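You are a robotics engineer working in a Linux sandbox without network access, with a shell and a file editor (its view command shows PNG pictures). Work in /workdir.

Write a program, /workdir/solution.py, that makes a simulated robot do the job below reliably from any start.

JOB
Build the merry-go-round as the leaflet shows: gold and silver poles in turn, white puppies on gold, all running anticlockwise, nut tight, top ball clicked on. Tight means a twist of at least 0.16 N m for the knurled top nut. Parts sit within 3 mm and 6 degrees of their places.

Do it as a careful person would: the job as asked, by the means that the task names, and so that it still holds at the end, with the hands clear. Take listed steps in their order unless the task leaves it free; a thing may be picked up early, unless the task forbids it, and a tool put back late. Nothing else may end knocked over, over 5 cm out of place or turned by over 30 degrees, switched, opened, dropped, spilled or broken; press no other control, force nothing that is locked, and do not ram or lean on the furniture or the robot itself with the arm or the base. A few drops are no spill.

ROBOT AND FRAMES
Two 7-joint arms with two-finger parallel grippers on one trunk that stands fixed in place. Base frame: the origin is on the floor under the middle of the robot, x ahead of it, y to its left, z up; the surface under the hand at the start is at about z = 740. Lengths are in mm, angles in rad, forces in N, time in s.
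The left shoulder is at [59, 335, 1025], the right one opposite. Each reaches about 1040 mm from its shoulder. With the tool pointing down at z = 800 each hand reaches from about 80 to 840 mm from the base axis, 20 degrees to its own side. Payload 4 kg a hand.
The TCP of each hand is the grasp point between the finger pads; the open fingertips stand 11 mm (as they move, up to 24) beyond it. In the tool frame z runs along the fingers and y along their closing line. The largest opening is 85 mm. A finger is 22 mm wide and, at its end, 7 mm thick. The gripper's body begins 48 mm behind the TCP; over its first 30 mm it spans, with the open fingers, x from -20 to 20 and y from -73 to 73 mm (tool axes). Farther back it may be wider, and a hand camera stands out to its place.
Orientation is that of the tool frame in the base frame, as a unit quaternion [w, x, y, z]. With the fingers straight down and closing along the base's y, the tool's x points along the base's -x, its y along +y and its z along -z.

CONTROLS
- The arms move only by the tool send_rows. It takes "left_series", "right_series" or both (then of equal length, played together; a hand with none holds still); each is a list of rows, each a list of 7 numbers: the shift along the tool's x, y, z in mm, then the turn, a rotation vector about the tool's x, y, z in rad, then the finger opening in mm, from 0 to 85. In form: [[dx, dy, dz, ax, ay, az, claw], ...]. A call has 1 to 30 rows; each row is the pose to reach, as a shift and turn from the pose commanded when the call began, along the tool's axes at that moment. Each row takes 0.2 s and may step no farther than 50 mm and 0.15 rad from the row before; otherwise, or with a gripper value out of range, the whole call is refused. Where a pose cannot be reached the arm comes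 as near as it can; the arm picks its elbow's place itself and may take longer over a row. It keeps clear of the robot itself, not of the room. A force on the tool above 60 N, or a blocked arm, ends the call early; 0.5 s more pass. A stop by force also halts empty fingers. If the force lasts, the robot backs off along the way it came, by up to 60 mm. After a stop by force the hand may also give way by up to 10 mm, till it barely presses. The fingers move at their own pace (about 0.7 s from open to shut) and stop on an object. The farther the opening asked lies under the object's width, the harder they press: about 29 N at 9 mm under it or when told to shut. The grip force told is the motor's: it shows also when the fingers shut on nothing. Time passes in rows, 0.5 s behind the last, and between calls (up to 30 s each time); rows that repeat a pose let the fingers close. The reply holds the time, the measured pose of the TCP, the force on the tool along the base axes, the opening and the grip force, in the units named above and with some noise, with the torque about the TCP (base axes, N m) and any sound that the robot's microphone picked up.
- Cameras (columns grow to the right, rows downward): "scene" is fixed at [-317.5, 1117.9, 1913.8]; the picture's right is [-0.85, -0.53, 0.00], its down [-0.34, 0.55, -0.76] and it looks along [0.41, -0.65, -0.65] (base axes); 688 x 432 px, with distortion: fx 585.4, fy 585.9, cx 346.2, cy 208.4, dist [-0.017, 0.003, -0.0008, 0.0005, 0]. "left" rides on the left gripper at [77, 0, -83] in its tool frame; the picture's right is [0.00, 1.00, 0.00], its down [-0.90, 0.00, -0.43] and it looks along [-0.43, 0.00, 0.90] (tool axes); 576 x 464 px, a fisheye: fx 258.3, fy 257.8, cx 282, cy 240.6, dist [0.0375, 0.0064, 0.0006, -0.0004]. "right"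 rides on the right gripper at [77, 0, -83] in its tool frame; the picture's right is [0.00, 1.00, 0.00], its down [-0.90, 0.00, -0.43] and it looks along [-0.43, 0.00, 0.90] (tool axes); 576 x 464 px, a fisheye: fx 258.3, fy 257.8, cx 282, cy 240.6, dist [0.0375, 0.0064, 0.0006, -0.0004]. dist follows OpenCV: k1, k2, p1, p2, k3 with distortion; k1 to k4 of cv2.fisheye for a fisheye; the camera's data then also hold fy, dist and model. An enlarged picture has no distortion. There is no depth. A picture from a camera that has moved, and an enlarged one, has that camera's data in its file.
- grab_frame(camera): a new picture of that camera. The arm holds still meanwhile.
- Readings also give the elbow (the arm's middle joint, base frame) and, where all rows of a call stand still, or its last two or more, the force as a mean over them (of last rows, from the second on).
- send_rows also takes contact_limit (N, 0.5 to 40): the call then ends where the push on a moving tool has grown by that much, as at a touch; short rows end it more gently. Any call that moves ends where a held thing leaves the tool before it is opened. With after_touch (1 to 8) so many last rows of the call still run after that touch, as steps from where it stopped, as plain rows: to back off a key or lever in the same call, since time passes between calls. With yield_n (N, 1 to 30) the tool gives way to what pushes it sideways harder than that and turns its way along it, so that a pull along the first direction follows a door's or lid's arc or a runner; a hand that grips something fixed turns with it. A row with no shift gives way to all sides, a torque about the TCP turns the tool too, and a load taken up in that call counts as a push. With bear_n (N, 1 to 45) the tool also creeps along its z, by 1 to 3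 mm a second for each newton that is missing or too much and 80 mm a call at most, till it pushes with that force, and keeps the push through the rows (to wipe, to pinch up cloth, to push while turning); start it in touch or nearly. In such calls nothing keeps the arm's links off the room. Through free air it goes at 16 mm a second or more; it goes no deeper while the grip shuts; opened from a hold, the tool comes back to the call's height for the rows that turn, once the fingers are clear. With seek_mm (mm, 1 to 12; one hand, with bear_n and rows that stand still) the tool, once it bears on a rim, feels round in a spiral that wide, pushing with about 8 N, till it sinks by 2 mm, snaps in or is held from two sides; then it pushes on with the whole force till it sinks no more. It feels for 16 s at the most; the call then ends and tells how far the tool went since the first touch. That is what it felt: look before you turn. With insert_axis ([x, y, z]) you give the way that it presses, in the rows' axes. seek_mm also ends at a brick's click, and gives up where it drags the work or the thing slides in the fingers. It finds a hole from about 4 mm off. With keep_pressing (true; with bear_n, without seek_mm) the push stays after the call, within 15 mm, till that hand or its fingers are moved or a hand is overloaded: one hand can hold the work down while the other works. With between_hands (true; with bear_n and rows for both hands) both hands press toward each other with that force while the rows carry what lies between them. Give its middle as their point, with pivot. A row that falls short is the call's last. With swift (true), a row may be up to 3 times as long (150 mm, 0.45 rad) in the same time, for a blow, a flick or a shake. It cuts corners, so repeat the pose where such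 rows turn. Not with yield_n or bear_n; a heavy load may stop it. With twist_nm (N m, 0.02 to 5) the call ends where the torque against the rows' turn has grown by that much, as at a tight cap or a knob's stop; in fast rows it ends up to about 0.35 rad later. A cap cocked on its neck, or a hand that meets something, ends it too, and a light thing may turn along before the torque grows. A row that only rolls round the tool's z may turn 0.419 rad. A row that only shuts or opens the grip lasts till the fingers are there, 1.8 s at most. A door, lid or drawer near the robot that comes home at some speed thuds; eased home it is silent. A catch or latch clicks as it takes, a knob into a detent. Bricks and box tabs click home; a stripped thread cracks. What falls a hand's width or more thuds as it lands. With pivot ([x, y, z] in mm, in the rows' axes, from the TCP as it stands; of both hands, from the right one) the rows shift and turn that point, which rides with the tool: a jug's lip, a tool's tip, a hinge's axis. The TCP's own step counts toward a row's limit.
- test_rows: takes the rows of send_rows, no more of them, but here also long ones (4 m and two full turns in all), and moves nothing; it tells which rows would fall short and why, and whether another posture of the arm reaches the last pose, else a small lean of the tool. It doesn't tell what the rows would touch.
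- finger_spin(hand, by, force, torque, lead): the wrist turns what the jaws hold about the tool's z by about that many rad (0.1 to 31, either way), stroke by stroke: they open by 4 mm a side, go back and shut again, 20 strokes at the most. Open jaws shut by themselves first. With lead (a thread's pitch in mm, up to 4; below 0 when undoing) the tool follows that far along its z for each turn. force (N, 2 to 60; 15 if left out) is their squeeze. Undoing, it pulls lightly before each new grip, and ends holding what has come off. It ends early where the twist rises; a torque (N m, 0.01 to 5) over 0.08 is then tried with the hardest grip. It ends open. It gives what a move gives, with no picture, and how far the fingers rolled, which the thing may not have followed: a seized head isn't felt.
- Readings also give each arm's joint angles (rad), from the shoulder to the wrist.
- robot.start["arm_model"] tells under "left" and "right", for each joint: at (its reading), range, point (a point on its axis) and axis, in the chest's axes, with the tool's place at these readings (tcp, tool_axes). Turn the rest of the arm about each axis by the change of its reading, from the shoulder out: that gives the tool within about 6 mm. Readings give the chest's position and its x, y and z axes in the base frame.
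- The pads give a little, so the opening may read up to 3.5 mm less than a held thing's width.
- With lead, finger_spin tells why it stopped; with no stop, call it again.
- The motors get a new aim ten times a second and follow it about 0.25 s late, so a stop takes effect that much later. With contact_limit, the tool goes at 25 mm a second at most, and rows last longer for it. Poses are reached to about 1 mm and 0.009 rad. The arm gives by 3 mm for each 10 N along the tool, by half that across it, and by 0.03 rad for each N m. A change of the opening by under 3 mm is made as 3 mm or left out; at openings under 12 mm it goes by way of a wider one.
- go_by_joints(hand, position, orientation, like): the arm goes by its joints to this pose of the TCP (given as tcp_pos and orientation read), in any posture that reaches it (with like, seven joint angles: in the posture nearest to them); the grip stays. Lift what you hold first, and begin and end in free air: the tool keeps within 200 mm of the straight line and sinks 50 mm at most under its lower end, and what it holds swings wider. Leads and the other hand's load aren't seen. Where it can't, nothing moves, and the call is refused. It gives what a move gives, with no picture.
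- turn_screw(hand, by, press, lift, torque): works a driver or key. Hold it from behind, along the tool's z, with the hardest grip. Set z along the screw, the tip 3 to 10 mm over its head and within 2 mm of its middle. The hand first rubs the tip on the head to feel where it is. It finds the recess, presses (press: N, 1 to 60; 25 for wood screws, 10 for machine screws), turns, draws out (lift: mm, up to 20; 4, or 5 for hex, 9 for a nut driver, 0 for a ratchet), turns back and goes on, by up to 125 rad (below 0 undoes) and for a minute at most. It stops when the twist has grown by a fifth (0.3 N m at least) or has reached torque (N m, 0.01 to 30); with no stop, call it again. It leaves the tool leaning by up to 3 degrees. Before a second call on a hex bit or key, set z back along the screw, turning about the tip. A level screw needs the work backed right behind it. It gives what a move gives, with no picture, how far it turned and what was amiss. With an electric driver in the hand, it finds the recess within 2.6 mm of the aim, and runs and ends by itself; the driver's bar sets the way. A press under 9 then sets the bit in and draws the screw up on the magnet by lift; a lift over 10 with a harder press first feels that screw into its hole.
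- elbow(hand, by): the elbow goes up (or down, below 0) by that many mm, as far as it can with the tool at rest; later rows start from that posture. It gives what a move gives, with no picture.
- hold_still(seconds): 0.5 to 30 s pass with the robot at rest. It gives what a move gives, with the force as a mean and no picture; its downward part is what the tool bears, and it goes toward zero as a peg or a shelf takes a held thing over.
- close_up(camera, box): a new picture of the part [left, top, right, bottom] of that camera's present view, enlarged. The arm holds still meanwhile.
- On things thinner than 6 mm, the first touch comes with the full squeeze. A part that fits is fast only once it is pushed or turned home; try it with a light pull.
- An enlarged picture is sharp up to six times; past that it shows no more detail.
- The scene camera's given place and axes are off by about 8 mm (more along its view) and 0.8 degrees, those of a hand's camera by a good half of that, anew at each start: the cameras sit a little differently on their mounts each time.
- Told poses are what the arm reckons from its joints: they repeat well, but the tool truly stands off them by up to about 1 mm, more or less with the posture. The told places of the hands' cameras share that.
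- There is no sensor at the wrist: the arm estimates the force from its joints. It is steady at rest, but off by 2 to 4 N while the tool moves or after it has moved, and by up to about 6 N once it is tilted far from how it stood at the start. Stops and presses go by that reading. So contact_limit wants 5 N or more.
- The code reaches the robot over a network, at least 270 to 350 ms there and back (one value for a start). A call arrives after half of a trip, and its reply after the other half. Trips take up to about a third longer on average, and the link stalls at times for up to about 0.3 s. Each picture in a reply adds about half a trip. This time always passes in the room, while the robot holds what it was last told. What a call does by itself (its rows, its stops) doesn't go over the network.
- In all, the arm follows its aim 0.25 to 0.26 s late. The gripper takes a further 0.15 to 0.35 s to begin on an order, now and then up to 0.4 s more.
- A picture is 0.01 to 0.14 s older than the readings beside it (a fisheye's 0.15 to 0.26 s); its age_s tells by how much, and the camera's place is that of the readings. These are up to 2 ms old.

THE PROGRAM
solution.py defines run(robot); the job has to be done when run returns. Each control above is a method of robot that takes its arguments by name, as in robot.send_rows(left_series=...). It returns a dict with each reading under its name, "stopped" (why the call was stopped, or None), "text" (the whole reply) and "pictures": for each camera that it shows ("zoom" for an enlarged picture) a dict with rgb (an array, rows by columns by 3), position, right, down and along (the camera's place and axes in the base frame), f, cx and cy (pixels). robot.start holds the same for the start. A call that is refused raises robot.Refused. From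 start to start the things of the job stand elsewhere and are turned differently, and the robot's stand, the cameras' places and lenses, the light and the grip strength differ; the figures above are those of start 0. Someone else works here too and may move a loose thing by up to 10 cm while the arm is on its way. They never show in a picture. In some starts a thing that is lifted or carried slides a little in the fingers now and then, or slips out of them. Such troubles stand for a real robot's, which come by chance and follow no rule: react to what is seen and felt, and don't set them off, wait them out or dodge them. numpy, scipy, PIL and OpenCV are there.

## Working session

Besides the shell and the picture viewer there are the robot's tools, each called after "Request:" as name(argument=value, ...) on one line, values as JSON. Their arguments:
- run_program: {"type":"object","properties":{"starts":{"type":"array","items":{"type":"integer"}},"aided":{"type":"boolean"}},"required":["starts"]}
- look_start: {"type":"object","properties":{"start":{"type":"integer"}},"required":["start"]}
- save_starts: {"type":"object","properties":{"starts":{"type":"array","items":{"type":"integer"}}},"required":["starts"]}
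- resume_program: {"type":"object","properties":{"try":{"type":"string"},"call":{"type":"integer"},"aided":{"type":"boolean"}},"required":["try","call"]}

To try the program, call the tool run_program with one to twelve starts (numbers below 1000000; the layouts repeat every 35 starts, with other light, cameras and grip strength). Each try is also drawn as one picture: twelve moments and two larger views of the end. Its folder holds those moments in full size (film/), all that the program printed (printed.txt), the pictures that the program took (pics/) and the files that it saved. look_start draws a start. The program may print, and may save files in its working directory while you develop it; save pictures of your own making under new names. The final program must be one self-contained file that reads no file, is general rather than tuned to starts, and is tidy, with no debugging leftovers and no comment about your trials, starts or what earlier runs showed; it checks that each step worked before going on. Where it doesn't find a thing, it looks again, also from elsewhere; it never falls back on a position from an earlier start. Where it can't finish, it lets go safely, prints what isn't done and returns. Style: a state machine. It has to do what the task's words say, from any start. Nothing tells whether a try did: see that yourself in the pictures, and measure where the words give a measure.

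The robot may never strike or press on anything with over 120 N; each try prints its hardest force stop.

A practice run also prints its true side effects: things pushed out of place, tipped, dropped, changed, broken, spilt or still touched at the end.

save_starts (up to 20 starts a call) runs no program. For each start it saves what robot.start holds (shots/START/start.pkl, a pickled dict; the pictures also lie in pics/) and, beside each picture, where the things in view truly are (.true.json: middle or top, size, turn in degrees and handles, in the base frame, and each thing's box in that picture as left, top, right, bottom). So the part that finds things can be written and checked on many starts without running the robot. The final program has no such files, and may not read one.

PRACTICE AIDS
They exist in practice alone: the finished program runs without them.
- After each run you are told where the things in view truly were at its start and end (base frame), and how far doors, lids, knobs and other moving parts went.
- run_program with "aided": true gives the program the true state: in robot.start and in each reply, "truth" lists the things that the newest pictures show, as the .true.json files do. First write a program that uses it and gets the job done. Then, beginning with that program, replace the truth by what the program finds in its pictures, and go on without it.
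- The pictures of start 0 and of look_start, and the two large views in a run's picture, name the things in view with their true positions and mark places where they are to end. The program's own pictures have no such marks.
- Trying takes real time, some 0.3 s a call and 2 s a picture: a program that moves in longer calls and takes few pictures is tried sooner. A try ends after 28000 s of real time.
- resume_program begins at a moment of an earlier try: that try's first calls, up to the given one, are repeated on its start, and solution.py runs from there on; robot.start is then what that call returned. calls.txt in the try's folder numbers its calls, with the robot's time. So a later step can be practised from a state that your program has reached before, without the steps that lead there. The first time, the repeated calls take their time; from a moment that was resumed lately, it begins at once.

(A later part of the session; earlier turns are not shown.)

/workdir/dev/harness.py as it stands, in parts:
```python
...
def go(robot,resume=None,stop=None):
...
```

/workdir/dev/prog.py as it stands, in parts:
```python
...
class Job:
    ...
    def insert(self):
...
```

```bash
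cd /workdir/dev/src; sed -n 301,600p 70_job.py; cat ../sl.py ../build.py
```

```text
        hand.claw = opening
        hand.travel(shifted(tool, Z * approach_height(part)), [tool])
        view = hand.look(part.middle, min(part.shape.radius + 8, 70))
        if fit([view], part.shape, part.T, [0.3, 0.3, 0.3, 0.002, 0.002, 0.005], self.scene.solids([part]), 1.2).quality < self.demand - 0.05:
            raise self.missed(part)
        self.descend(tool)
        hand.set_claw(0)
        if not -4.5 < hand.width - style.width < 2.5:
            raise Stuck(f'the fingers closed to {hand.width} mm on the {part.kind.name}')
        error = inverse(hand.T) @ tool
        hand.grip = pose(error[:3, 3] * [1, 0, 1], turn(Y, rotvec(error[:3, :3])[1])) @ inverse(tool) @ part.T @ flip
        hand.load, hand.held_width = part, hand.width
        self.origin = part.T, part.carrier
        part.put(None)
        hand.rise(40, 10)
        return self.insert

    def descend(self, tool):
        if self.hand.glide(shifted(tool, 4 * Z), 12, 0, contact_limit=8) or self.hand.glide(tool, 2, 2, contact_limit=8):
            raise Stuck('the fingers met something')

    def check_grip(self):
        """Measures how the part lies in the fingers, and gives the picture that shows it."""
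        hand, part, style = self.hand, self.part, self.pick.style
        middle = part.shape.middle if part.shape.radius < 60 else style.point
        view = hand.look(carry(hand.T @ hand.grip, middle) - 6 * Z, min(part.shape.radius + 10, 60))
        view.screens = view.screens[:1]
        T, quality = in_fingers(view, part.shape, hand.grip, style.point, self.scene.solids())
        if quality < 0.35:
            raise Stuck(f'the {part.kind.name} is not seen in the fingers')
        hand.grip = inverse(view.tool) @ T
        view.screens = hand.bodies(view.tool)
        return view

    def tool_at(self, height):
        """The tool pose that holds the part at this height over its seat."""
        return shifted(self.place.seat @ inverse(self.hand.grip), height * Z)

    def lower(self, goal, step, limit):
        """Lowers the tool to the goal, or till it is blocked; tells how far above the goal it is then."""
        hand = self.hand
        while True:
            before = hand.T[2, 3]
            if not hand.glide(goal, step, 2, contact_limit=limit) or before - hand.T[2, 3] < 1.5:
                return hand.T[2, 3] - goal[2, 3]

    def insert(self):
        hand, (_, part, carrier, _, entry) = self.hand, self.step
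        self.place = plan_place(hand, part, self.pick.style.width, hand.grip, self.seat, entry)
        if not self.place:
            return self.set_down
        aside = np.zeros(3)
        if carrier:
            target, T = ROD_TIP if carrier is self.base else carrier.shape, self.leaning if carrier in self.poles else carrier.T
            aside[:2] = (carry(T, POLE_TOP * Z) - carry(carrier.T, POLE_TOP * Z))[:2]
        hand.travel(shifted(self.tool_at(entry + HOVER), aside), [self.tool_at(0)])
        view = self.check_grip()
        if carrier and 0 < fit([view], target, T, [1, 1, 1, 0.005, 0.005, 0.01], self.scene.solids([carrier])).quality < 0.35:
            raise self.missed(carrier)
        if not hand.reaches([self.tool_at(entry), self.tool_at(0)]):
            raise Stuck('the arm cannot go down to the seat')
        hand.glide(shifted(self.tool_at(entry + 2.5), aside), 3)
        if self.lower(shifted(self.tool_at(max(entry - 6, 0.7)), aside), 1.5, 6) > (2.5 if entry else 3.5):
            raise Stuck(f'the {part.kind.name} does not go on')
        if aside.any():
            hand.glide(self.tool_at(entry - 7), 1)
        if self.lower(self.tool_at(1.8 if carrier and carrier is not self.base else 0.3), 6, 9) > 7:
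            raise Stuck(f'the {part.kind.name} sticks')
        return self.release

    def release(self):
        hand, step = self.hand, self.step
        hand.unload()
        hand.set_claw(self.place.opening)
        step.part.put(self.place.seat, step.carrier)
        hand.glide(shifted(hand.T, Z * max(step.entry + HOVER, 35)), 20)
        return self.check if step.carrier else self.next_step

    def is_seated(self, T):
        """Whether the part is in its seat when it has this pose."""
        kind, seat = self.part.kind, self.seat
        off = carry(T, kind.shape.middle) - carry(seat, kind.shape.middle)
        errors = [inverse(seat @ spin) @ T @ flip for spin in kind.seatings for flip in kind.flips]
        return (np.linalg.norm(off[:2]) < 7 and abs(off[2]) < 3.5
                and any(error[2, 2] > np.cos(0.14) and error[0, 0] > np.cos(0.3) for error in errors))

    def sits(self, views):
        """Whether the pictures show the part in its seat."""
        part = self.part
        if part.carrier is self.base:
            T, quality = located(views, part.shape, [part.T], 0, [0.6, 0.6, 5, 0.01, 0.01, 0.05], self.scene.solids([part]))
        else:
            T, quality = self.on_turntable(views, part, 5)
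        return quality > self.demand - 0.1 and self.is_seated(T)

    def check(self):
        hand, part = self.hand, self.part
        if not (self.sits([hand.look(part.middle, part.shape.radius + 8)]) or self.sits(self.views_of(part, hand.T))):
            if self.step.state == self.choose:
                part.put(part.T)
            raise Stuck(f'the {part.kind.name} is not in its place')
        return self.done

    def done(self):
        part = self.part
        part.put(max((self.seat @ spin for spin in part.kind.seatings), key=lambda T: T[:3, 0] @ part.T[:3, 0]), self.step.carrier)
        self.steps.pop(0)
        self.setbacks = self.passes = 0
        return self.next_step

    # -- setting right and fastening what is built in

    def review(self):
        """Before the canopy covers them, looks for poles and puppies that stand askew within their play."""
        table, self.crooked = self.turntable, []
        self.passes += 1
        self.use(max(self.hands, key=lambda hand: hand.arm.side * table.T[1, 3]))
        above = pose(table.middle + 100 * Z, tool_axes(np.pi + 1.2 * (self.passes - 1)))
        views = self.two_views(table.shape, table.T, 60 * Z, 95, above, self.scene.riders(self.base))
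        self.measure_turntable(views)
        for part in self.poles + self.puppies:
            T, quality = self.on_turntable(views, part)
            if quality < self.demand - 0.1:
                raise Stuck(f'a {part.kind.name} is not seen in its place')
            if part in self.poles and angle_between(T[:3, 2], Z) > 0.03:
                self.crooked.append((part, T, POLE_TIP_GRIPS))
            elif part in self.puppies and abs(wrap(heading(T[:3, 0]) - heading(part.T[:3, 0]))) > 0.055:
                self.crooked.append((part, T, PUPPY_GRIPS))
        return self.straighten if self.crooked and self.passes <= 5 else self.done

    def straighten(self):
        """Takes a part as it stands, moves it to where it should stand and lets go."""
        part, T, grips = self.crooked.pop()
        pick = plan_pick(self.hands, part, grips)
        if pick:
            self.use(pick.hand)
            hand, tool = self.hand, between(pick.tool, T @ inverse(part.T) @ pick.tool, 0.7)
            hand.claw = pick.opening
            hand.travel(shifted(tool, Z * approach_height(part)), [tool])
            self.descend(tool)
            hand.set_claw(0)
            hand.glide(pick.tool, 1)
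            hand.set_claw(pick.opening)
            hand.rise(40, 15)
        return self.straighten if self.crooked else self.review

    def come_to(self, grips, shut=False):
        """Measures the part that sits on the top of the rod and brings the fingers to it."""
        part = self.part
        pick = plan_pick(self.hands, part, grips)
        if not pick:
            raise Stuck(f'the {part.kind.name} is out of reach')
        self.use(pick.hand)
        views = self.views_of(part, pick.tool)
        T, quality = best_of(located(views, part.shape, [shifted(part.T, -sunk * Z)], 4, [2, 2, 3, 0.01, 0.01, 0.001],
                                     self.scene.solids([part])) for sunk in (0, 4, 8))
        if quality < self.demand:
            raise self.missed(self.base)
        shift = carry(T, part.shape.middle) - part.middle
        self.base.put(shifted(self.base.T, shift * [1, 1, 0]))
        part.shift_to(shifted(part.T, shift * Z))
        tool, self.hand.claw = shifted(pick.tool, shift), 0 if shut else pick.opening
        self.hand.travel(shifted(tool, 25 * Z), [tool])
        self.descend(tool)

    def screw(self):
        """Turns the nut till the twist rises well over what counts as tight."""
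        self.come_to(NUT.grips[:1])
        hand = self.hand
        for by, torque in TWISTS:
            stopped = hand.read(self.robot.finger_spin(hand=hand.side, by=by, lead=PITCH, torque=torque))['stopped']
            if stopped:
                break
        hand.claw = hand.width
        hand.rise(35, 20)
        if 'torque asked' not in (stopped or ''):
            raise Stuck(f'the nut is not tight: {stopped}')
        self.part.put(self.seat, self.base)
        return self.check

    def click(self):
        """Presses on the ball with the shut fingertips, ever harder, till it snaps in."""
        if not any(hand.snapped for hand in self.hands):
            self.come_to(PRESS_ON_BALL, shut=True)
            hand = self.hand
            rest, top = hand.force[2], hand.T[2, 3]
            while not hand.snapped and hand.force[2] - rest < 48 and top - hand.T[2, 3] < 14:
                hand.send([hand.row(shifted(hand.T, -1.5 * Z))] * 2)
            missed = top - hand.T[2, 3] >= 14
            hand.rise(50, 10)
            if missed:
                raise Stuck('the fingers missed the ball')
        self.part.put(self.seat, self.base)
        return self.check

    def finish(self):
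        for hand in self.hands:
            self.park(hand)

    # -- trouble

    def recover(self):
        hand, part = self.hand, self.part
        if not hand.load and hand.claw == 0:
            hand.open_by(8)
        if hand.room(hand.T) < 9:
            hand.rise(20, 10)
        if self.uncalibrated:
            return self.survey
        if hand.load:
            return self.aim if self.setbacks % 2 and not (self.base.misses or self.turntable.misses) else self.search
        if hand.lost:
            hand.lost = False
            for T, carrier in (self.origin, (self.seat, None)):
                if np.linalg.norm((part.middle - carry(T, part.shape.middle))[:2]) < 12:
                    part.put(T, carrier)
                    return self.next_step
            part.put(resting(part.kind, self.scene, part.middle)[0])
        return self.search

    def search(self):
        """Looks over the table for whatever is no longer where it was."""
        scene = self.scene
        self.look_round()
        self.find_base()
        for thing in scene.things:
            if thing.rides_on(self.base) or any(thing is hand.load for hand in self.hands):
                continue
            T = whereabouts(self.views, thing, scene, TABLE if thing in self.large[:3] else None)
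            if thing.T is None or not np.allclose(T, thing.T):
                thing.put(T)
        self.sort_by_colour()
        return self.aim if self.pick and self.pick.hand.load else self.next_step

    def find_base(self):
        """Finds the base by the topmost wide part that it carries."""
        face = [thing for thing in (self.base, self.turntable, self.canopy) if thing.rides_on(self.base)][-1]
        T = whereabouts(self.views, face, self.scene, face.T[2, 3])
        if not np.allclose(T, face.T):
            swing = wrap(heading(T[:3, 0]) - heading(face.T[:3, 0]), np.pi / 3) * (face is self.turntable)
            self.base.put(pose([*T[:2, 3], self.base.T[2, 3]], turn(Z, swing) @ self.base.T[:3, :3]))

    def set_down(self):
        """Puts a part that cannot be built in as it is held on a free place of the table."""
        hand, part = self.hand, self.part
        held = hand.T @ hand.grip
        rest = max(part.kind.rests, key=lambda rest: rest[2, :3] @ held[2, :3] + 0.01 * np.trace(rest[:3, :3].T @ held[:3, :3]))
        for aside in self.asides([rest]):
            if plan_place(hand, part, self.pick.style.width, hand.grip, aside.seat, 0.0):
                self.steps[:not self.step.carrier] = [aside]
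                return self.insert
        raise Stuck(f'there is no room for the {part.kind.name}')

    def give_up(self):
        print('Not done:', ', '.join(f'{step.part.kind.name} ({step.state.__name__})' for step in self.steps if step.carrier))
        for hand in self.hands:
            if hand.load:
                hand.glide(shifted(hand.T, Z * (TABLE - hand.T[2, 3])), 6, 0, contact_limit=7)
                hand.unload()
                hand.open_by(10)
                hand.rise(60, 15)
        return self.finish


def run(robot):
    Job(robot).run()
"""short log: one line per step"""
import sys,re
for f in sys.argv[1:]:
    print('=====',f); line=''
    for l in open(f+'/log.txt'):
        l=l.rstrip()
        m=re.match(r'\[(\d+) t=(\d+) real=(\d+)\] (\w+) ?(.*)',l)
        if m:
            if m[4] in('next_step','survey'): print(line); line=f'[{m[1]} {m[2]}s] {m[5]}:'
            elif m[4] in('recover','search','set_down','give_up','screw','click','review','straighten'): line+=f' <{m[4]}@{m[1]}>'
            continue
        m=re.match(r'\s+(\w+)#(\d+) q=([\d.]+) at \[.*?\] d=\[(.*?)\] rot=\[(.*?)\] lean=(.*)',l)
        if m:
            d=[float(x) for x in m[4].split()]; n=sum(x*x for x in d)**.5
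            line+=f' {m[1][0]}{m[2]}:{m[3][1:] if m[3][0]=="0" else "1"}'+(f'/{n:.1f}' if n>0.9 else ''); continue
        m=re.match(r'\s+pick (\w+) tilt (\S+) yaw (\S+) open (\S+)',l)
        if m: line+=f' ({m[1][0].upper()} t{m[2]} y{m[3]})'; continue
        m=re.match(r'\s+call (\d+) (\w+) stopped=(.*)',l)
        if m:
            t=m[3]; k='touch' if 'changed by as much' in t else 'LOST' if 'left the tool' in t else t[:150]
            z=re.search(r'p=\[.*?, .*?, (.*?)\]',t); line+=f' {{{m[1]} {k} z{z[1] if z else ""}}}'; continue
        if 'REFUSED' in l: line+=' REF'; continue
        line+='\n    '+l.strip()[:420]+'\n   '
    print(line)
import glob,sys
def source(only=None):
    return '\n\n'.join(open(f).read().rstrip()+'\n' for f in sorted(glob.glob('/workdir/dev/src/*.py')) if only is None or f.split('/')[-1][:2] in only)
if __name__=='__main__':
    open('/workdir/dev/prog.py','w').write(source())
```

```bash
cd /workdir/dev; python3 build.py; cp ../solution.py /workdir/dev/exp_ball.py; cat > ../solution.py <<'E'
import sys; sys.path.insert(0,'/workdir/dev')
import harness
def run(robot):
    harness.go(robot)
E
python3 -c "import prog"; df -h /workdir | tail -1; du -sh /workdir/runs
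```

```text
/dev/vda        252G  2.8G   79G   4% /
1.2G	/workdir/runs
```

Request:
run_program(starts=[1,5,0,14], aided=true)

```text
start 1: the program ran to its end; ended at 2504 s after 1239 calls; force stops 0; side effects: ride pup3 on the floor; picture: runs/024_start1/film.png
truly, at the start (base frame, mm): round red base middle [557.0, 13.0, 847.0], turned -6.0 degrees; white bearing ring middle [419.0, -254.0, 762.0], turned -90.0 degrees; teal turntable middle [600.0, 249.0, 772.0], turned -90.0 degrees; gold pole middle [473.0, -145.0, 806.0], turned -90.0 degrees; white wooden puppy middle [474.0, 326.0, 777.0], turned -90.0 degrees; silver pole middle [473.0, -183.0, 806.0], turned -90.0 degrees; brown wooden puppy middle [474.0, 248.0, 777.0], turned -90.0 degrees; gold pole middle [473.0, -259.0, 806.0], turned -90.0 degrees; white wooden puppy middle [474.0, 170.0, 777.0], turned -90.0 degrees; silver pole middle [473.0, -221.0, 806.0], turned -90.0 degrees; brown wooden puppy middle [422.0, 326.0, 777.0], turned -90.0 degrees; gold pole middle [473.0, -297.0, 806.0], turned -90.0 degrees; white wooden puppy middle [422.0, 248.0, 777.0], turned -90.0 degrees; silver pole middle [473.0, -335.0, 806.0], turned -90.0 degrees; brown wooden puppy middle [422.0, 170.0, 777.0], turned -90.0 degrees; striped drum middle [401.0, -64.0, 763.0], turned 5.0 degrees
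truly, at the end (base frame, mm): round red base middle [557.0, 13.0, 847.0], turned -6.0 degrees; teal turntable middle [557.0, 13.0, 786.0], turned -108.0 degrees; gold pole middle [514.0, 64.0, 827.0], turned -48.0 degrees; white wooden puppy middle [537.0, -46.0, 836.0], turned 80.0 degrees; silver pole middle [492.0, -1.0, 827.0], turned 12.0 degrees; brown wooden puppy middle [574.0, 72.0, 817.0], turned -102.0 degrees; gold pole middle [537.0, -47.0, 827.0], turned -108.0 degrees; white wooden puppy middle [514.0, 65.0, 836.0], turned 132.0 degrees; silver pole middle [600.0, -34.0, 827.0], turned -48.0 degrees; brown wooden puppy middle [166.0, 391.0, 88.0], turned 21.0 degrees; gold pole middle [619.0, 29.0, 827.0], turned -78.0 degrees; white wooden puppy middle [619.0, 31.0, 836.0], turned 100.0 degrees; silver pole middle [574.0, 72.0, 827.0], turned 72.0 degrees; brown wooden puppy middle [492.0, 0.0, 817.0], turned -167.0 degrees; striped drum middle [557.0, 13.0, 822.0], turned 98.0 degrees; yellow column middle [557.0, 13.0, 860.0], turned 73.0 degrees
inspect: the turntable is not where it was
aim: the base is not where it was
aim: the base is not where it was
grasp: the gold pole slipped out of the fingers
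aim: the gold pole does not stand in its socket
insert: the white puppy does not go on
aim: the silver pole does not stand in its socket
aim: the turntable is not where it was
insert: the brown puppy sticks
insert: the brown puppy does not go on
insert: the brown puppy does not go on
insert: the brown puppy does not go on
insert: the brown puppy does not go on
insert: the brown puppy does not go on
insert: the brown puppy does not go on
insert: the brown puppy sticks
insert: the brown puppy sticks
search: the brown puppy slipped out of the fingers
Not done: brown puppy (choose), turntable (review), canopy (choose), bead (choose), nut (choose), nut (screw), top ball (choose), top ball (click)
left 8 t 2504.1 real 2921

start 5: the program ran to its end; ended at 1470 s after 670 calls; force stops 0; side effects: none; picture: runs/024_start5/film.png
truly, at the start (base frame, mm): round red base middle [541.0, -37.0, 847.0], turned 100.0 degrees; white bearing ring middle [369.0, -304.0, 762.0], turned -90.0 degrees; teal turntable middle [543.0, 210.0, 772.0], turned -90.0 degrees; gold pole middle [423.0, -195.0, 806.0], turned -90.0 degrees; white wooden puppy middle [417.0, 287.0, 777.0], turned -90.0 degrees; silver pole middle [423.0, -233.0, 806.0], turned -90.0 degrees; brown wooden puppy middle [417.0, 209.0, 777.0], turned -90.0 degrees; gold pole middle [423.0, -309.0, 806.0], turned -90.0 degrees; white wooden puppy middle [417.0, 131.0, 777.0], turned -90.0 degrees; silver pole middle [423.0, -271.0, 806.0], turned -90.0 degrees; brown wooden puppy middle [365.0, 287.0, 777.0], turned -90.0 degrees; gold pole middle [423.0, -347.0, 806.0], turned -90.0 degrees; white wooden puppy middle [365.0, 209.0, 777.0], turned -90.0 degrees; silver pole middle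 [423.0, -385.0, 806.0], turned -90.0 degrees; brown wooden puppy middle [365.0, 131.0, 777.0], turned -90.0 degrees; striped drum middle [368.0, -126.0, 763.0], turned -176.0 degrees
truly, at the end (base frame, mm): round red base middle [542.0, -38.0, 847.0], turned 100.0 degrees; teal turntable middle [542.0, -38.0, 786.0], turned -92.0 degrees; gold pole middle [509.0, -18.0, 827.0], turned -32.0 degrees; white wooden puppy middle [417.0, 287.0, 777.0], turned -90.0 degrees; silver pole middle [547.0, 26.0, 827.0], turned -2.0 degrees; brown wooden puppy middle [417.0, 209.0, 777.0], turned -90.0 degrees; gold pole middle [423.0, -309.0, 806.0], turned -90.0 degrees; white wooden puppy middle [417.0, 131.0, 777.0], turned -90.0 degrees; silver pole middle [423.0, -271.0, 806.0], turned -90.0 degrees; brown wooden puppy middle [365.0, 287.0, 777.0], turned -90.0 degrees; gold pole middle [600.0, -11.0, 827.0], turned 28.0 degrees; white wooden puppy middle [365.0, 209.0, 777.0], turned -90.0 degrees; silver pole middle [423.0, -385.0, 806.0], turned -90.0 degrees; brown wooden puppy middle [365.0, 131.0, 777.0], turned -90.0 degrees; striped drum middle [542.0, -38.0, 822.0], turned -90.0 degrees; yellow column middle [542.0, -38.0, 861.0], turned 60.0 degrees
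calibrate: the right camera could not be calibrated
check: the gold pole is not in its place
inspect: the gold pole is not where it was
inspect: the gold pole is not where it was
inspect: the gold pole is not where it was
choose: the gold pole cannot be gripped
choose: the gold pole cannot be gripped
choose: the gold pole cannot be gripped
choose: the gold pole cannot be gripped
choose: the gold pole cannot be gripped
Not done: gold pole (choose), silver pole (choose), gold pole (choose), silver pole (choose), white puppy (choose), white puppy (choose), white puppy (choose), brown puppy (choose), brown puppy (choose), brown puppy (choose), turntable (review), canopy (choose), bead (choose), nut (choose), nut (screw), top ball (choose), top ball (click)
left 17 t 1469.9 real 1476

start 0: the program ran to its end; ended at 1005 s after 485 calls; force stops 0; side effects: none; picture: runs/024_start0/film.png
truly, at the start (base frame, mm): round red base middle [437.0, 11.0, 847.0], turned -108.0 degrees; white bearing ring middle [269.0, -254.0, 762.0], turned -90.0 degrees; teal turntable middle [443.0, 260.0, 772.0], turned -90.0 degrees; gold pole middle [323.0, -145.0, 806.0], turned -90.0 degrees; white wooden puppy middle [317.0, 337.0, 777.0], turned -90.0 degrees; silver pole middle [323.0, -183.0, 806.0], turned -90.0 degrees; brown wooden puppy middle [317.0, 259.0, 777.0], turned -90.0 degrees; gold pole middle [323.0, -259.0, 806.0], turned -90.0 degrees; white wooden puppy middle [317.0, 181.0, 777.0], turned -90.0 degrees; silver pole middle [323.0, -221.0, 806.0], turned -90.0 degrees; brown wooden puppy middle [265.0, 337.0, 777.0], turned -90.0 degrees; gold pole middle [323.0, -297.0, 806.0], turned -90.0 degrees; white wooden puppy middle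 [265.0, 259.0, 777.0], turned -90.0 degrees; silver pole middle [323.0, -335.0, 806.0], turned -90.0 degrees; brown wooden puppy middle [265.0, 181.0, 777.0], turned -90.0 degrees; striped drum middle [218.0, -64.0, 763.0], turned -164.0 degrees
truly, at the end (base frame, mm): round red base middle [437.0, 11.0, 847.0], turned -108.0 degrees; white bearing ring middle [269.0, -254.0, 762.0], turned -90.0 degrees; teal turntable middle [443.0, 260.0, 772.0], turned -90.0 degrees; gold pole middle [323.0, -145.0, 806.0], turned -90.0 degrees; white wooden puppy middle [317.0, 337.0, 777.0], turned -90.0 degrees; silver pole middle [323.0, -183.0, 806.0], turned -90.0 degrees; brown wooden puppy middle [317.0, 259.0, 777.0], turned -90.0 degrees; gold pole middle [323.0, -259.0, 806.0], turned -90.0 degrees; white wooden puppy middle [317.0, 181.0, 777.0], turned -90.0 degrees; silver pole middle [323.0, -221.0, 806.0], turned -90.0 degrees; brown wooden puppy middle [265.0, 337.0, 777.0], turned -90.0 degrees; gold pole middle [323.0, -297.0, 806.0], turned -90.0 degrees; white wooden puppy middle [265.0, 259.0, 777.0], turned -90.0 degrees; silver pole middle [323.0, -335.0, 806.0], turned -90.0 degrees; brown wooden puppy middle [265.0, 181.0, 777.0], turned -90.0 degrees; striped drum middle [218.0, -64.0, 763.0], turned -164.0 degrees
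grasp: the left arm finds no way
grasp: the left arm finds no way
grasp: the left arm finds no way
grasp: the left arm has no free way
grasp: the left arm finds no way
grasp: the left arm finds no way
grasp: the left arm has no free way
grasp: the left arm finds no way
grasp: the left arm finds no way
Not done: bearing ring (choose), turntable (choose), drum (choose), spacer (choose), gold pole (choose), silver pole (choose), gold pole (choose), silver pole (choose), gold pole (choose), silver pole (choose), white puppy (choose), white puppy (choose), white puppy (choose), brown puppy (choose), brown puppy (choose), brown puppy (choose), turntable (review), canopy (choose), bead (choose), nut (choose), nut (screw), top ball (choose), top ball (click)
left 23 t 1005.3 real 864

start 14: the program ran to its end; ended at 1231 s after 558 calls; force stops 0; side effects: none; picture: runs/024_start14/film.png
truly, at the start (base frame, mm): round red base middle [516.0, 18.0, 847.0], turned -89.0 degrees; white bearing ring middle [389.0, -258.0, 762.0], turned -84.0 degrees; teal turntable middle [543.0, 260.0, 772.0], turned -90.0 degrees; gold pole middle [431.0, -144.0, 806.0], turned -84.0 degrees; white wooden puppy middle [417.0, 337.0, 777.0], turned -90.0 degrees; silver pole middle [435.0, -182.0, 806.0], turned -84.0 degrees; brown wooden puppy middle [417.0, 259.0, 777.0], turned -90.0 degrees; gold pole middle [443.0, -257.0, 806.0], turned -84.0 degrees; white wooden puppy middle [417.0, 181.0, 777.0], turned -90.0 degrees; silver pole middle [439.0, -219.0, 806.0], turned -84.0 degrees; brown wooden puppy middle [365.0, 337.0, 777.0], turned -90.0 degrees; gold pole middle [447.0, -295.0, 806.0], turned -84.0 degrees; white wooden puppy middle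 [365.0, 259.0, 777.0], turned -90.0 degrees; silver pole middle [451.0, -333.0, 806.0], turned -84.0 degrees; brown wooden puppy middle [365.0, 181.0, 777.0], turned -90.0 degrees; striped drum middle [365.0, -132.0, 780.0], turned 17.0 degrees
truly, at the end (base frame, mm): round red base middle [516.0, 18.0, 847.0], turned -89.0 degrees; teal turntable middle [516.0, 18.0, 786.0], turned -105.0 degrees; gold pole middle [431.0, -144.0, 806.0], turned -84.0 degrees; white wooden puppy middle [417.0, 337.0, 777.0], turned -90.0 degrees; silver pole middle [435.0, -182.0, 806.0], turned -84.0 degrees; brown wooden puppy middle [417.0, 259.0, 777.0], turned -90.0 degrees; gold pole middle [443.0, -257.0, 806.0], turned -84.0 degrees; white wooden puppy middle [417.0, 181.0, 777.0], turned -90.0 degrees; silver pole middle [439.0, -219.0, 806.0], turned -84.0 degrees; brown wooden puppy middle [365.0, 337.0, 777.0], turned -90.0 degrees; gold pole middle [447.0, -295.0, 806.0], turned -84.0 degrees; white wooden puppy middle [365.0, 259.0, 777.0], turned -90.0 degrees; silver pole middle [451.0, -333.0, 806.0], turned -84.0 degrees; brown wooden puppy middle [365.0, 181.0, 777.0], turned -90.0 degrees; striped drum middle [365.0, -132.0, 780.0], turned 17.0 degrees; yellow column middle [384.0, -212.0, 775.0], turned -84.0 degrees
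grasp: the turntable is not where it was
inspect: the drum is not where it was
inspect: the drum is not where it was
inspect: the drum is not where it was
inspect: the drum is not where it was
inspect: the drum is not where it was
inspect: the drum is not where it was
inspect: the drum is not where it was
grasp: the drum is not where it was
inspect: the drum is not where it was
Not done: drum (choose), spacer (choose), gold pole (choose), silver pole (choose), gold pole (choose), silver pole (choose), gold pole (choose), silver pole (choose), white puppy (choose), white puppy (choose), white puppy (choose), brown puppy (choose), brown puppy (choose), brown puppy (choose), turntable (review), canopy (choose), bead (choose), nut (choose), nut (screw), top ball (choose), top ball (click)
left 21 t 1231.3 real 1106
```

```bash
cd /workdir; python3 dev/sl.py runs/024_start1 | cut -c1-900
```

```text
===== runs/024_start1

[0 0s] bearing ring:
    calibrate 8 q 0.96 [ 419.1 -253.7  757.2] [-0.61 -4.06  0.47] [-0.61  0.09 -0.09]
   
    calibrate 8 q 0.57 [600.7 248.8 761.1] [ 0.   -1.72 -6.4 ] [-0.67  0.29  0.5 ]
   
    [('leaflet', [811, -80, 874]), ('pole tray', [537, -238, 759]), ('puppy tray', [541, 249, 759]), ('base', [558, 15, 850]), ('turntable', [600, 249, 774]), ('canopy', [592, -220, 782]), ('bearing ring', [419, -254, 762]), ('drum', [399, -59, 763]), ('spacer', [420, -207, 774]), ('top ball', [526, -337, 774]), ('nut', [455, -375, 746]), ('bead', [596, -348, 766])]
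   
[78 179s] bearing ring: l1:.92/1.2 m2:.97 (R t39 y69) f3:.83 h4:.86/1.2 f5:.95 l6:1/1.9
[113 274s] turntable: l7:.91/3.2 m8:.71/4.5
    !! inspect: the turntable is not where it was
    <recover@129> <search@129>
    moved: []
   
[161 355s] turntable: l9:.95/2.1 m10:.80/4.3 (L t40 y-90) f11:.70 h12:.78 f13:.00 l14:.88/5.0 l15:.70/3.4
[200 435s] drum: l16:.65/1.9
    !! aim: the base is not where it was
    <recover@208> <search@208>
    moved: []
   
[240 508s] drum: l17:.68/1.9
    !! aim: the base is not where it was
    <recover@246> <search@246>
    moved: []
   
[272 567s] drum: l18:.96/3.9 m19:.94/5.5 (R t33 y-85) f20:.94 h21:1 f22:.77 l23:.99/0.9
[302 647s] spacer: l24:.92/1.5 m25:.96/1.2 (R t36 y-59) f26:.92 h27:.91/1.2 f28:.94 l29:.98
[333 711s] gold pole: l30:.92/1.3 m31:.96/1.9 (R t28 y90) f32:.77 h33:.89/2.8 f34:.91 l35:1
[364 764s] silver pole:
    truth leans [('g', 14, 0)] table -106.0 0
    l36:.89 m37:.88/1.7 (R t0 y90) f38:.96/0.9 h39:.91 f40:.90 l41:.95/1.2
[397 824s] gold pole:
    truth leans [('g', 14, 0), ('s', 75, 0)] table -105.0 0
    l42:.93 m43:.96/2.5 (R t0 y-90) f44:.99 {419 LOST z897.0}
    !! grasp: the gold pole slipped out of the fingers
    <recover@419>
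[421 866s] gold pole:
    truth leans [('g', 14, 0), ('s', 75, 0)] table -105.0 0
    l45:.93 m46:.94 (R t0 y-90) f47:.98 h48:.86/2.6 f49:.91 l50:.99/1.1
[454 920s] silver pole:
    truth leans [('g', 134, 0), ('g', 14, 0), ('s', 74, 0)] table -106.0 0
    l51:.80 m52:.93/2.4 (R t15 y-90) f53:.99 h54:.87/2.2 f55:.87 l56:1
[485 976s] gold pole:
    truth leans [('g', 133, 0), ('s', -167, 1), ('g', 13, 0), ('s', 74, 0)] table -107.0 0
    l57:.92 m58:.97/2.2 (R t15 y-89) f59:.97 h60:.83/2.6 f61:.97 l62:.92/1.3
[517 1029s] silver pole:
    truth leans [('g', 133, 0), ('s', -167, 0), ('g', -108, 0), ('g', 12, 0), ('s', 73, 0)] table -107.0 0
    l63:.91 m64:.94/2.4 (R t15 y-88) f65:.97 h66:.88 f67:.95 l68:.98/1.0
[550 1086s] white puppy:
    truth leans [('g', 133, 0), ('s', -168, 0), ('g', -108, 0), ('s', -48, 0), ('g', 13, 0), ('s', 73, 0)] table -107.0 0
    l69:.82/2.5 l70:.89 m71:.82/3.6 (L t22 y90) f72:.89 h73:.94/2.0 f74:.95 l75:.94
[585 1169s] white puppy:
    truth leans [('g', 133, 0), ('s', -168, 0), ('g', -108, 0), ('s', -48, 0), ('g', 13, 0), ('s', 73, 0)] table -107.0 0
    l76:.68/2.0 l77:.72
    !! aim: the gold pole does not stand in its socket
    <recover@593> <search@593>
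    moved: []
   
[626 1246s] white puppy:
    truth leans [('g', 133, 0), ('s', -168, 0), ('g', -108, 0), ('s', -48, 0), ('g', 13, 0), ('s', 73, 0)] table -107.0 0
    l78:.77/2.0 l79:.83 m80:.88/4.3 (L t22 y-90) f81:.72 h82:.82 f83:.00 l84:.93/2.4
[662 1343s] white puppy:
    truth leans [('g', 133, 0), ('s', -168, 0), ('g', -108, 0), ('s', -48, 0), ('g', 13, 0), ('s', 73, 0)] table -107.0 0
    l85:.76/3.3 l86:.87 m87:.86/2.4 (L t22 y-91) f88:.87 h89:.87/7.0 f90:.86 {690 touch z905.7}
    !! insert: the white puppy does not go on
    <recover@691> l91:.77/2.2 l92:.73 h93:.94 f94:.93 l95:.94/1.7
[710 1435s] brown puppy:
    truth leans [('g', 131, 3), ('s', -167, 0), ('g', -108, 2), ('s', -46, 3), ('g', 14, 2), ('s', 73, 0)] table -108.0 0
    l96:.72/3.5 l97:.70
    !! aim: the silver pole does not stand in its socket
    <recover@718> <search@718>
    moved: []
   
[748 1513s] brown puppy:
    truth leans [('g', 131, 3), ('s', -167, 0), ('g', -108, 2), ('s', -46, 3), ('g', 14, 2), ('s', 73, 0)] table -108.0 0
    l98:.79/2.5 l99:.93 m100:.85/2.3 (L t22 y-91) f101:.91 h102:.94/2.2 f103:.90/1.1 l104:.97/2.2
[780 1578s] brown puppy:
    truth leans [('g', 132, 0), ('s', -168, 0), ('g', -108, 0), ('s', -48, 1), ('g', 13, 0), ('s', 72, 0)] table -108.0 0
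    l105:.64/3.0
    !! aim: the turntable is not where it was
    <recover@787> <search@787>
    moved: []
   
[812 1641s] brown puppy:
    truth leans [('g', 132, 0), ('s', -168, 0), ('g', -108, 0), ('s', -48, 1), ('g', 13, 0), ('s', 72, 0)] table -108.0 0
    l106:.75/2.1 l107:.83 m108:.88/4.0 (L t20 y-90) f109:.79 h110:.82/6.4 f111:.95 {842 touch z898.5}
    !! insert: the brown puppy sticks
    <recover@842> <search@843>
    moved: []
    l112:.84/2.1 l113:.82 <set_down@874> h114:.94
[884 1792s] brown puppy:
    truth leans [('g', 129, 3), ('s', -168, 0), ('g', -106, 3), ('s', -48, 1), ('g', 12, 0), ('s', 70, 4)] table -108.0 0
    l115:.78/1.1 l116:.71 m117:.89/4.7 (L t22 y-25) f118:.79 REF h119:.93/2.5 f120:.94/0.9 l121:.93/1.8
[919 1871s] brown puppy:
    truth leans [('g', 127, 4), ('s', -169, 0), ('g', -106, 4), ('s', -49, 0), ('g', 11, 0), ('s', 69, 4)] table -109.0 0
    l122:.78/1.1 l123:.91 m124:.91/1.6 (L t0 y-91) f125:.90 h126:.93 f127:.81/1.3 {947 touch z900.7} {948 touch z900.6}
    !! insert: the brown puppy does not go on
    <recover@948> l128:.78/1.3 l129:.73 h130:.88/2.2 f131:.93/1.1 {962 touch z900.6} {963 touch z900.6}
    !! insert: the brown puppy does not go on
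    <recover@963> <search@964>
    moved: []
    l132:.76/1.0 l133:.80 <set_down@996> h134:.93
[1007 2046s] brown puppy:
    truth leans [('g', 129, 4), ('s', -169, 0), ('g', -109, 0), ('s', -48, 0), ('g', 14, 3), ('s', 73, 4)] table -108.0 0
    l135:.78 l136:.84 m137:.85/1.8 (L t0 y-165) f138:.86 h139:.88/3.0 f140:.92/1.5
    !! insert: the brown puppy does not go on
    <recover@1036> l141:.78/2.6 l142:.83 <set_down@1045> h143:.93/2.2
[1054 2137s] brown puppy:
    truth leans [('g', 129, 5), ('s', -169, 2), ('g', -109, 0), ('s', -48, 0), ('g', 14, 3), ('s', 73, 4)] table -108.0 0
    l144:.76 l145:.75 m146:.86/2.4 (L t0 y-177) f147:.92 h148:.93/4.6 f149:.91/1.0 {1083 touch z904.9}
    !! insert: the brown puppy does not go on
    <recover@1084> <search@1085>
    moved: []
    l150:.82/2.0 l151:.77 <set_down@1116> h152:.97
[1126 2272s] brown puppy:
    truth leans [('g', 129, 4), ('s', -169, 2), ('g', -109, 0), ('s', -48, 0), ('g', 14, 3), ('s', 72, 3)] table -108.0 0
    l153:.82 l154:.87 m155:.88/2.5 (L t0 y-75) f156:.82 h157:.84 f158:.76/1.3 {1156 touch z901.1}
    !! insert: the brown puppy does not go on
    <recover@1157> l159:.77/1.2 l160:.91 h161:.84 f162:.68
    !! insert: the brown puppy does not go on
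    <recover@1173> <search@1174>
    moved: []
    l163:.75/2.6 l164:.86 h165:.85/5.9 f166:.68 {1216 touch z901.0}
    !! insert: the brown puppy sticks
    <recover@1216> l167:.74/1.4 l168:.78 h169:.87 f170:.74 {1234 touch z900.7} {1235 touch z900.9}
    !! insert: the brown puppy sticks
    <recover@1235> <search@1236> {1238 LOST z1001.0}
    !! search: the brown puppy slipped out of the fingers
   
    moved: [('brown puppy', None, [458, 456, 978], 1)]
    <give_up@1238>
    !! Not done: brown puppy (choose), turntable (review), canopy (choose), bead (choose), nut (choose), nut (screw), top ball (choose), top ball (click)
   
```

```bash
cd /workdir; python3 dev/sl.py runs/024_start5 | cut -c1-700; python3 dev/sl.py runs/024_start14 | cut -c1-500;  grep -n REFUSED runs/024_start0/log.txt | head -8 | cut -c1-700
```

```text
===== runs/024_start5

[0 0s] bearing ring:
    calibrate 8 q 0.34 [ 344.8 -135.4  764.9] [-7.18 -1.06  7.57] [0.71 0.47 0.46]
   
    !! calibrate: the right camera could not be calibrated
    <recover@52>
[52 124s] bearing ring:
    calibrate 8 q 0.93 [ 368.9 -304.3  758.1] [-3.81 -2.38  6.62] [ 0.46 -0.15 -0.08]
   
    calibrate 8 q 0.9 [543.7 210.1 757.3] [-2.68 -0.22 -2.23] [ 0.29 -0.22 -0.3 ]
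   
    [('leaflet', [745, 36, 875]), ('pole tray', [486, -291, 760]), ('puppy tray', [487, 210, 759]), ('base', [542, -37, 850]), ('turntable', [545, 210, 771]), ('canopy', [542, -273, 783]), ('bearing ring', [369, -304, 763]), ('drum', [367, -130, 763]), ('spacer', [370, -258, 774]), ('top ball', [506, -433, 753]), ('nut', [408, -447, 746]), ('bead', [369, -348, 771])]
   
[138 294s] bearing ring: l1:.88 m2:1 (R t39 y67) f3:.99 h4:.94/2.2 f5:.96 l6:1/2.5
[171 379s] turntable: l7:.93/1.5 m8:.92/1.7 (L t40 y-105) f9:.86 h10:.90 f11:.00 l12:.97
[206 456s] drum: l13:.94 m14:.91/3.1 (R t15 y-86) f15:.92 h16:.99 f17:.00 l18:.97
[239 539s] spacer: l19:.94 m20:1/1.3 (R t42 y-60) f21:.99 h22:.85/1.1 f23:.85 l24:.99
[271 604s] gold pole: l25:.92 m26:.87/1.4 (R t1 y88) f27:.97 h28:.86 f29:.93 l30:.99
[304 667s] silver pole:
    truth leans [('g', 29, 0)] table -90.0 0
    l31:.94 m32:.90 (R t0 y180) f33:1 h34:.86 f35:.95 l36:.98/2.4
[336 724s] gold pole:
    truth leans [('s', 89, 0), ('g', 29, 0)] table -91.0 0
    l37:.92 m38:.95 (R t0 y-90) f39:.97 h40:.90/5.1 f41:.90 {365 touch z889.0} l42:.62 l43:.46
    !! check: the gold pole is not in its place
    <recover@377> <search@377>
    moved: []
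   
[409 837s] gold pole:
    truth leans [('s', 86, 4), ('g', 25, 4)] table -92.0 0
    l44:.98/1.0 m45:.68/34.1
    !! inspect: the gold pole is not where it was
    <recover@422> <search@422>
    moved: [('gold pole', [487, -5, 827], [310, -666, 745], 93)]
   
[446 918s] gold pole:
    truth leans [('s', 86, 4), ('g', 25, 4)] table -92.0 0
    l46:.89 m47:.13/19.8
    !! inspect: the gold pole is not where it was
    <recover@459> <search@459>
    moved: [('gold pole', [310, -666, 745], [511, -18, 788], 0)]
   
[493 1028s] gold pole:
    truth leans [('s', 86, 4), ('g', 25, 4)] table -92.0 0
    l48:.88 m49:.63/9.3
    !! inspect: the gold pole is not where it was
    <recover@510> <search@510>
    moved: []
   
[542 1129s] gold pole:
    truth leans [('s', 86, 4), ('g', 25, 4)] table -92.0 0
    l50:.87 m51:.64/18.0
[556 1173s] gold pole:
    truth leans [('s', 86, 4), ('g', 25, 4)] table -92.0 0
   
    !! choose: the gold pole cannot be gripped
    <recover@556> <search@556>
    moved: []
   
[582 1241s] gold pole:
    truth leans [('s', 86, 4), ('g', 25, 4)] table -92.0 0
   
    !! choose: the gold pole cannot be gripped
    <recover@582> <search@582>
    moved: []
   
[614 1318s] gold pole:
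    truth leans [('s', 86, 4), ('g', 25, 4)] table -92.0 0
   
    !! choose: the gold pole cannot be gripped
    <recover@614> <search@614>
    moved: []
   
[646 1398s] gold pole:
    truth leans [('s', 86, 4), ('g', 25, 4)] table -92.0 0
   
    !! choose: the gold pole cannot be gripped
    <recover@646> <search@646>
    moved: []
   
[670 1470s] gold pole:
    truth leans [('s', 86, 4), ('g', 25, 4)] table -92.0 0
   
    !! choose: the gold pole cannot be gripped
    <give_up@670>
    !! Not done: gold pole (choose), silver pole (choose), gold pole (choose), silver pole (choose), white puppy (choose), white puppy (choose), white puppy (choose), brown puppy (choose), brown puppy (choose), brown puppy (choose), turntable (review), canopy (choose), bead (choose), nut (choose), nut (screw), top ball (choose), top ball (click)
   
===== runs/024_start14

[0 0s] bearing ring:
    calibrate 8 q 0.93 [ 388.8 -258.1  757.1] [ 0.12  2.13 -6.72] [-0.37 -0.07  0.17]
   
    calibrate 8 q 0.85 [541.9 259.7 757.3] [-1.33 -1.19 -1.41] [-0.1  -0.67 -0.  ]
   
    [('leaflet', [763, 9, 874]), ('pole tray', [504, -231, 759]), ('puppy tray', [484, 261, 759]), ('base', [516, 18, 850]), ('turntable', [543, 260, 771]), ('canopy', [557, -207, 782]), ('bearing ring', [389, -258, 762]), ('drum', [450, -421, 762]), ('spacer', [385, -211, 774]), ('top ball', [509, -407, 752]), ('nut', [384, -399, 746]), ('bead', [367, -140, 771])]
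   
[78 194s] bearing ring: l1:.94 m2:.99 (R t39 y79) f3:.97 h4:.88/1.4 f5:.85 l6:1/2.1
[111 287s] turntable: l7:.92 m8:.80/0.9 (L t40 y-90) f9:.66
    !! grasp: the turntable is not where it was
    <recover@128> <search@128>
    moved: []
   
[160 374s] turntable: l10:.96 m11:.80 (L t40 y-90) f12:.75 h13:.88 f14:.00 l15:.97
[193 456s] drum: l16:.91 m17:.52/15.0
    !! inspect: the drum is not where it was
    <recover@207> <search@207>
    moved: []
   
[239 535s] drum: l18:.89 m19:.51/10.4
    !! inspect: the drum is not where it was
    <recover@251> <search@251>
    moved: []
   
[277 615s] drum: l20:.91 m21:.35/17.4
    !! inspect: the drum is not where it was
    <recover@291> <search@291>
    moved: [('drum', [450, -421, 762], [470, -418, 762], 0)]
   
[325 708s] drum: l22:.95 m23:.45/13.5
    !! inspect: the drum is not where it was
    <recover@339> <search@339>
    moved: []
   
[371 806s] drum: l24:.97 m25:.46/20.3
    !! inspect: the drum is not where it was
    <recover@383> <search@383>
    moved: []
   
[409 898s] drum: l26:.97 m27:.50/12.7
    !! inspect: the drum is not where it was
    <recover@421> <search@421>
    moved: []
   
[455 991s] drum: l28:.95 m29:.37/17.8
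    !! inspect: the drum is not where it was
    <recover@468> <search@468>
    moved: [('bead', [367, -140, 771], [376, -119, 771], 90)]
   
[500 1084s] drum: l30:.95 m31:.54/20.2 (R t20 y92) f32:.39
    !! grasp: the drum is not where it was
    <recover@518> <search@518>
    moved: [('drum', [463, -403, 773], [451, -421, 762], 0)]
   
[544 1189s] drum: l33:.97 m34:.45/15.9
    !! inspect: the drum is not where it was
    <give_up@556>
    !! Not done: drum (choose), spacer (choose), gold pole (choose), silver pole (choose), gold pole (choose), silver pole (choose), gold pole (choose), silver pole (choose), white puppy (choose), white puppy (choose), white puppy (choose), brown puppy (choose), brown puppy (choose), brown puppy (choose), turntable (review), canopy (choose), bead (choose), nut (choose), nut (screw), top ball (choose), top ball (click)
   
18:   REFUSED go_by_joints it found no way there; nothing moved {'hand': 'left', 'position': [261.52, -257.536, 829.559], 'orientation': [0.326, -0.205, 0.92, 0.073], 'like': [1.532, 1.163, 0.0, 0.805, 0.62, 1.495, 1.02]} from ([1.21, 0.724, -0.052, 1.511, 0.044, 0.913, 1.405], [227.4, -165.9, 836.8])
19:   REFUSED go_by_joints it found no way there; nothing moved {'hand': 'left', 'position': [261.52, -257.536, 829.559], 'orientation': [0.326, -0.205, 0.92, 0.073], 'like': [1.532, 1.163, 0.0, 0.805, 0.62, 1.495, 1.02]} from ([1.361, 0.944, -0.044, 1.161, 0.344, 1.204, 1.203], [251.4, -212.6, 819.0])
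20:   REFUSED go_by_joints it found no way there; nothing moved {'hand': 'left', 'position': [260.343, -237.611, 819.743], 'orientation': [0.233, -0.195, 0.95, 0.079], 'like': [1.446, 1.053, -0.022, 0.983, 0.482, 1.35, 1.111]} from ([1.361, 0.944, -0.044, 1.161, 0.344, 1.204, 1.203], [251.4, -212.6, 819.0])
36:   REFUSED go_by_joints it found no way there; nothing moved {'hand': 'left', 'position': [261.658, -257.651, 840.0], 'orientation': [0.325, -0.214, 0.918, 0.076], 'like': [1.53, 1.161, 0.0, 0.773, 0.614, 1.532, 1.026]} from ([1.269, 0.728, -0.047, 1.492, 0.037, 0.922, 1.382], [201.6, -180.8, 840.1])
37:   REFUSED go_by_joints it found no way there; nothing moved {'hand': 'left', 'position': [261.658, -257.651, 840.0], 'orientation': [0.325, -0.214, 0.918, 0.076], 'like': [1.53, 1.161, 0.0, 0.773, 0.614, 1.532, 1.026]} from ([1.389, 0.948, -0.042, 1.127, 0.339, 1.236, 1.197], [237.3, -222.0, 825.2])
38:   REFUSED go_by_joints it found no way there; nothing moved {'hand': 'left', 'position': [253.377, -242.649, 828.562], 'orientation': [0.234, -0.197, 0.949, 0.079], 'like': [1.459, 1.055, -0.021, 0.95, 0.476, 1.384, 1.111]} from ([1.389, 0.948, -0.042, 1.127, 0.339, 1.236, 1.197], [237.3, -222.0, 825.2])
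53:   REFUSED go_by_joints it found no way there; nothing moved {'hand': 'left', 'position': [261.685, -257.716, 829.588], 'orientation': [0.325, -0.217, 0.917, 0.077], 'like': [1.486, 1.18, -0.132, 0.77, 0.724, 1.557, 0.973]} from ([1.257, 0.812, -0.192, 1.339, 0.161, 1.007, 0.401], [176.7, -223.2, 839.0])
54:   REFUSED go_by_joints it found no way there; nothing moved {'hand': 'left', 'position': [261.685, -257.716, 829.588], 'orientation': [0.325, -0.217, 0.917, 0.077], 'like': [1.486, 1.18, -0.132, 0.77, 0.724, 1.557, 0.973]} from ([1.368, 1.0, -0.173, 1.052, 0.45, 1.288, 0.682], [222.2, -241.4, 818.8])
```

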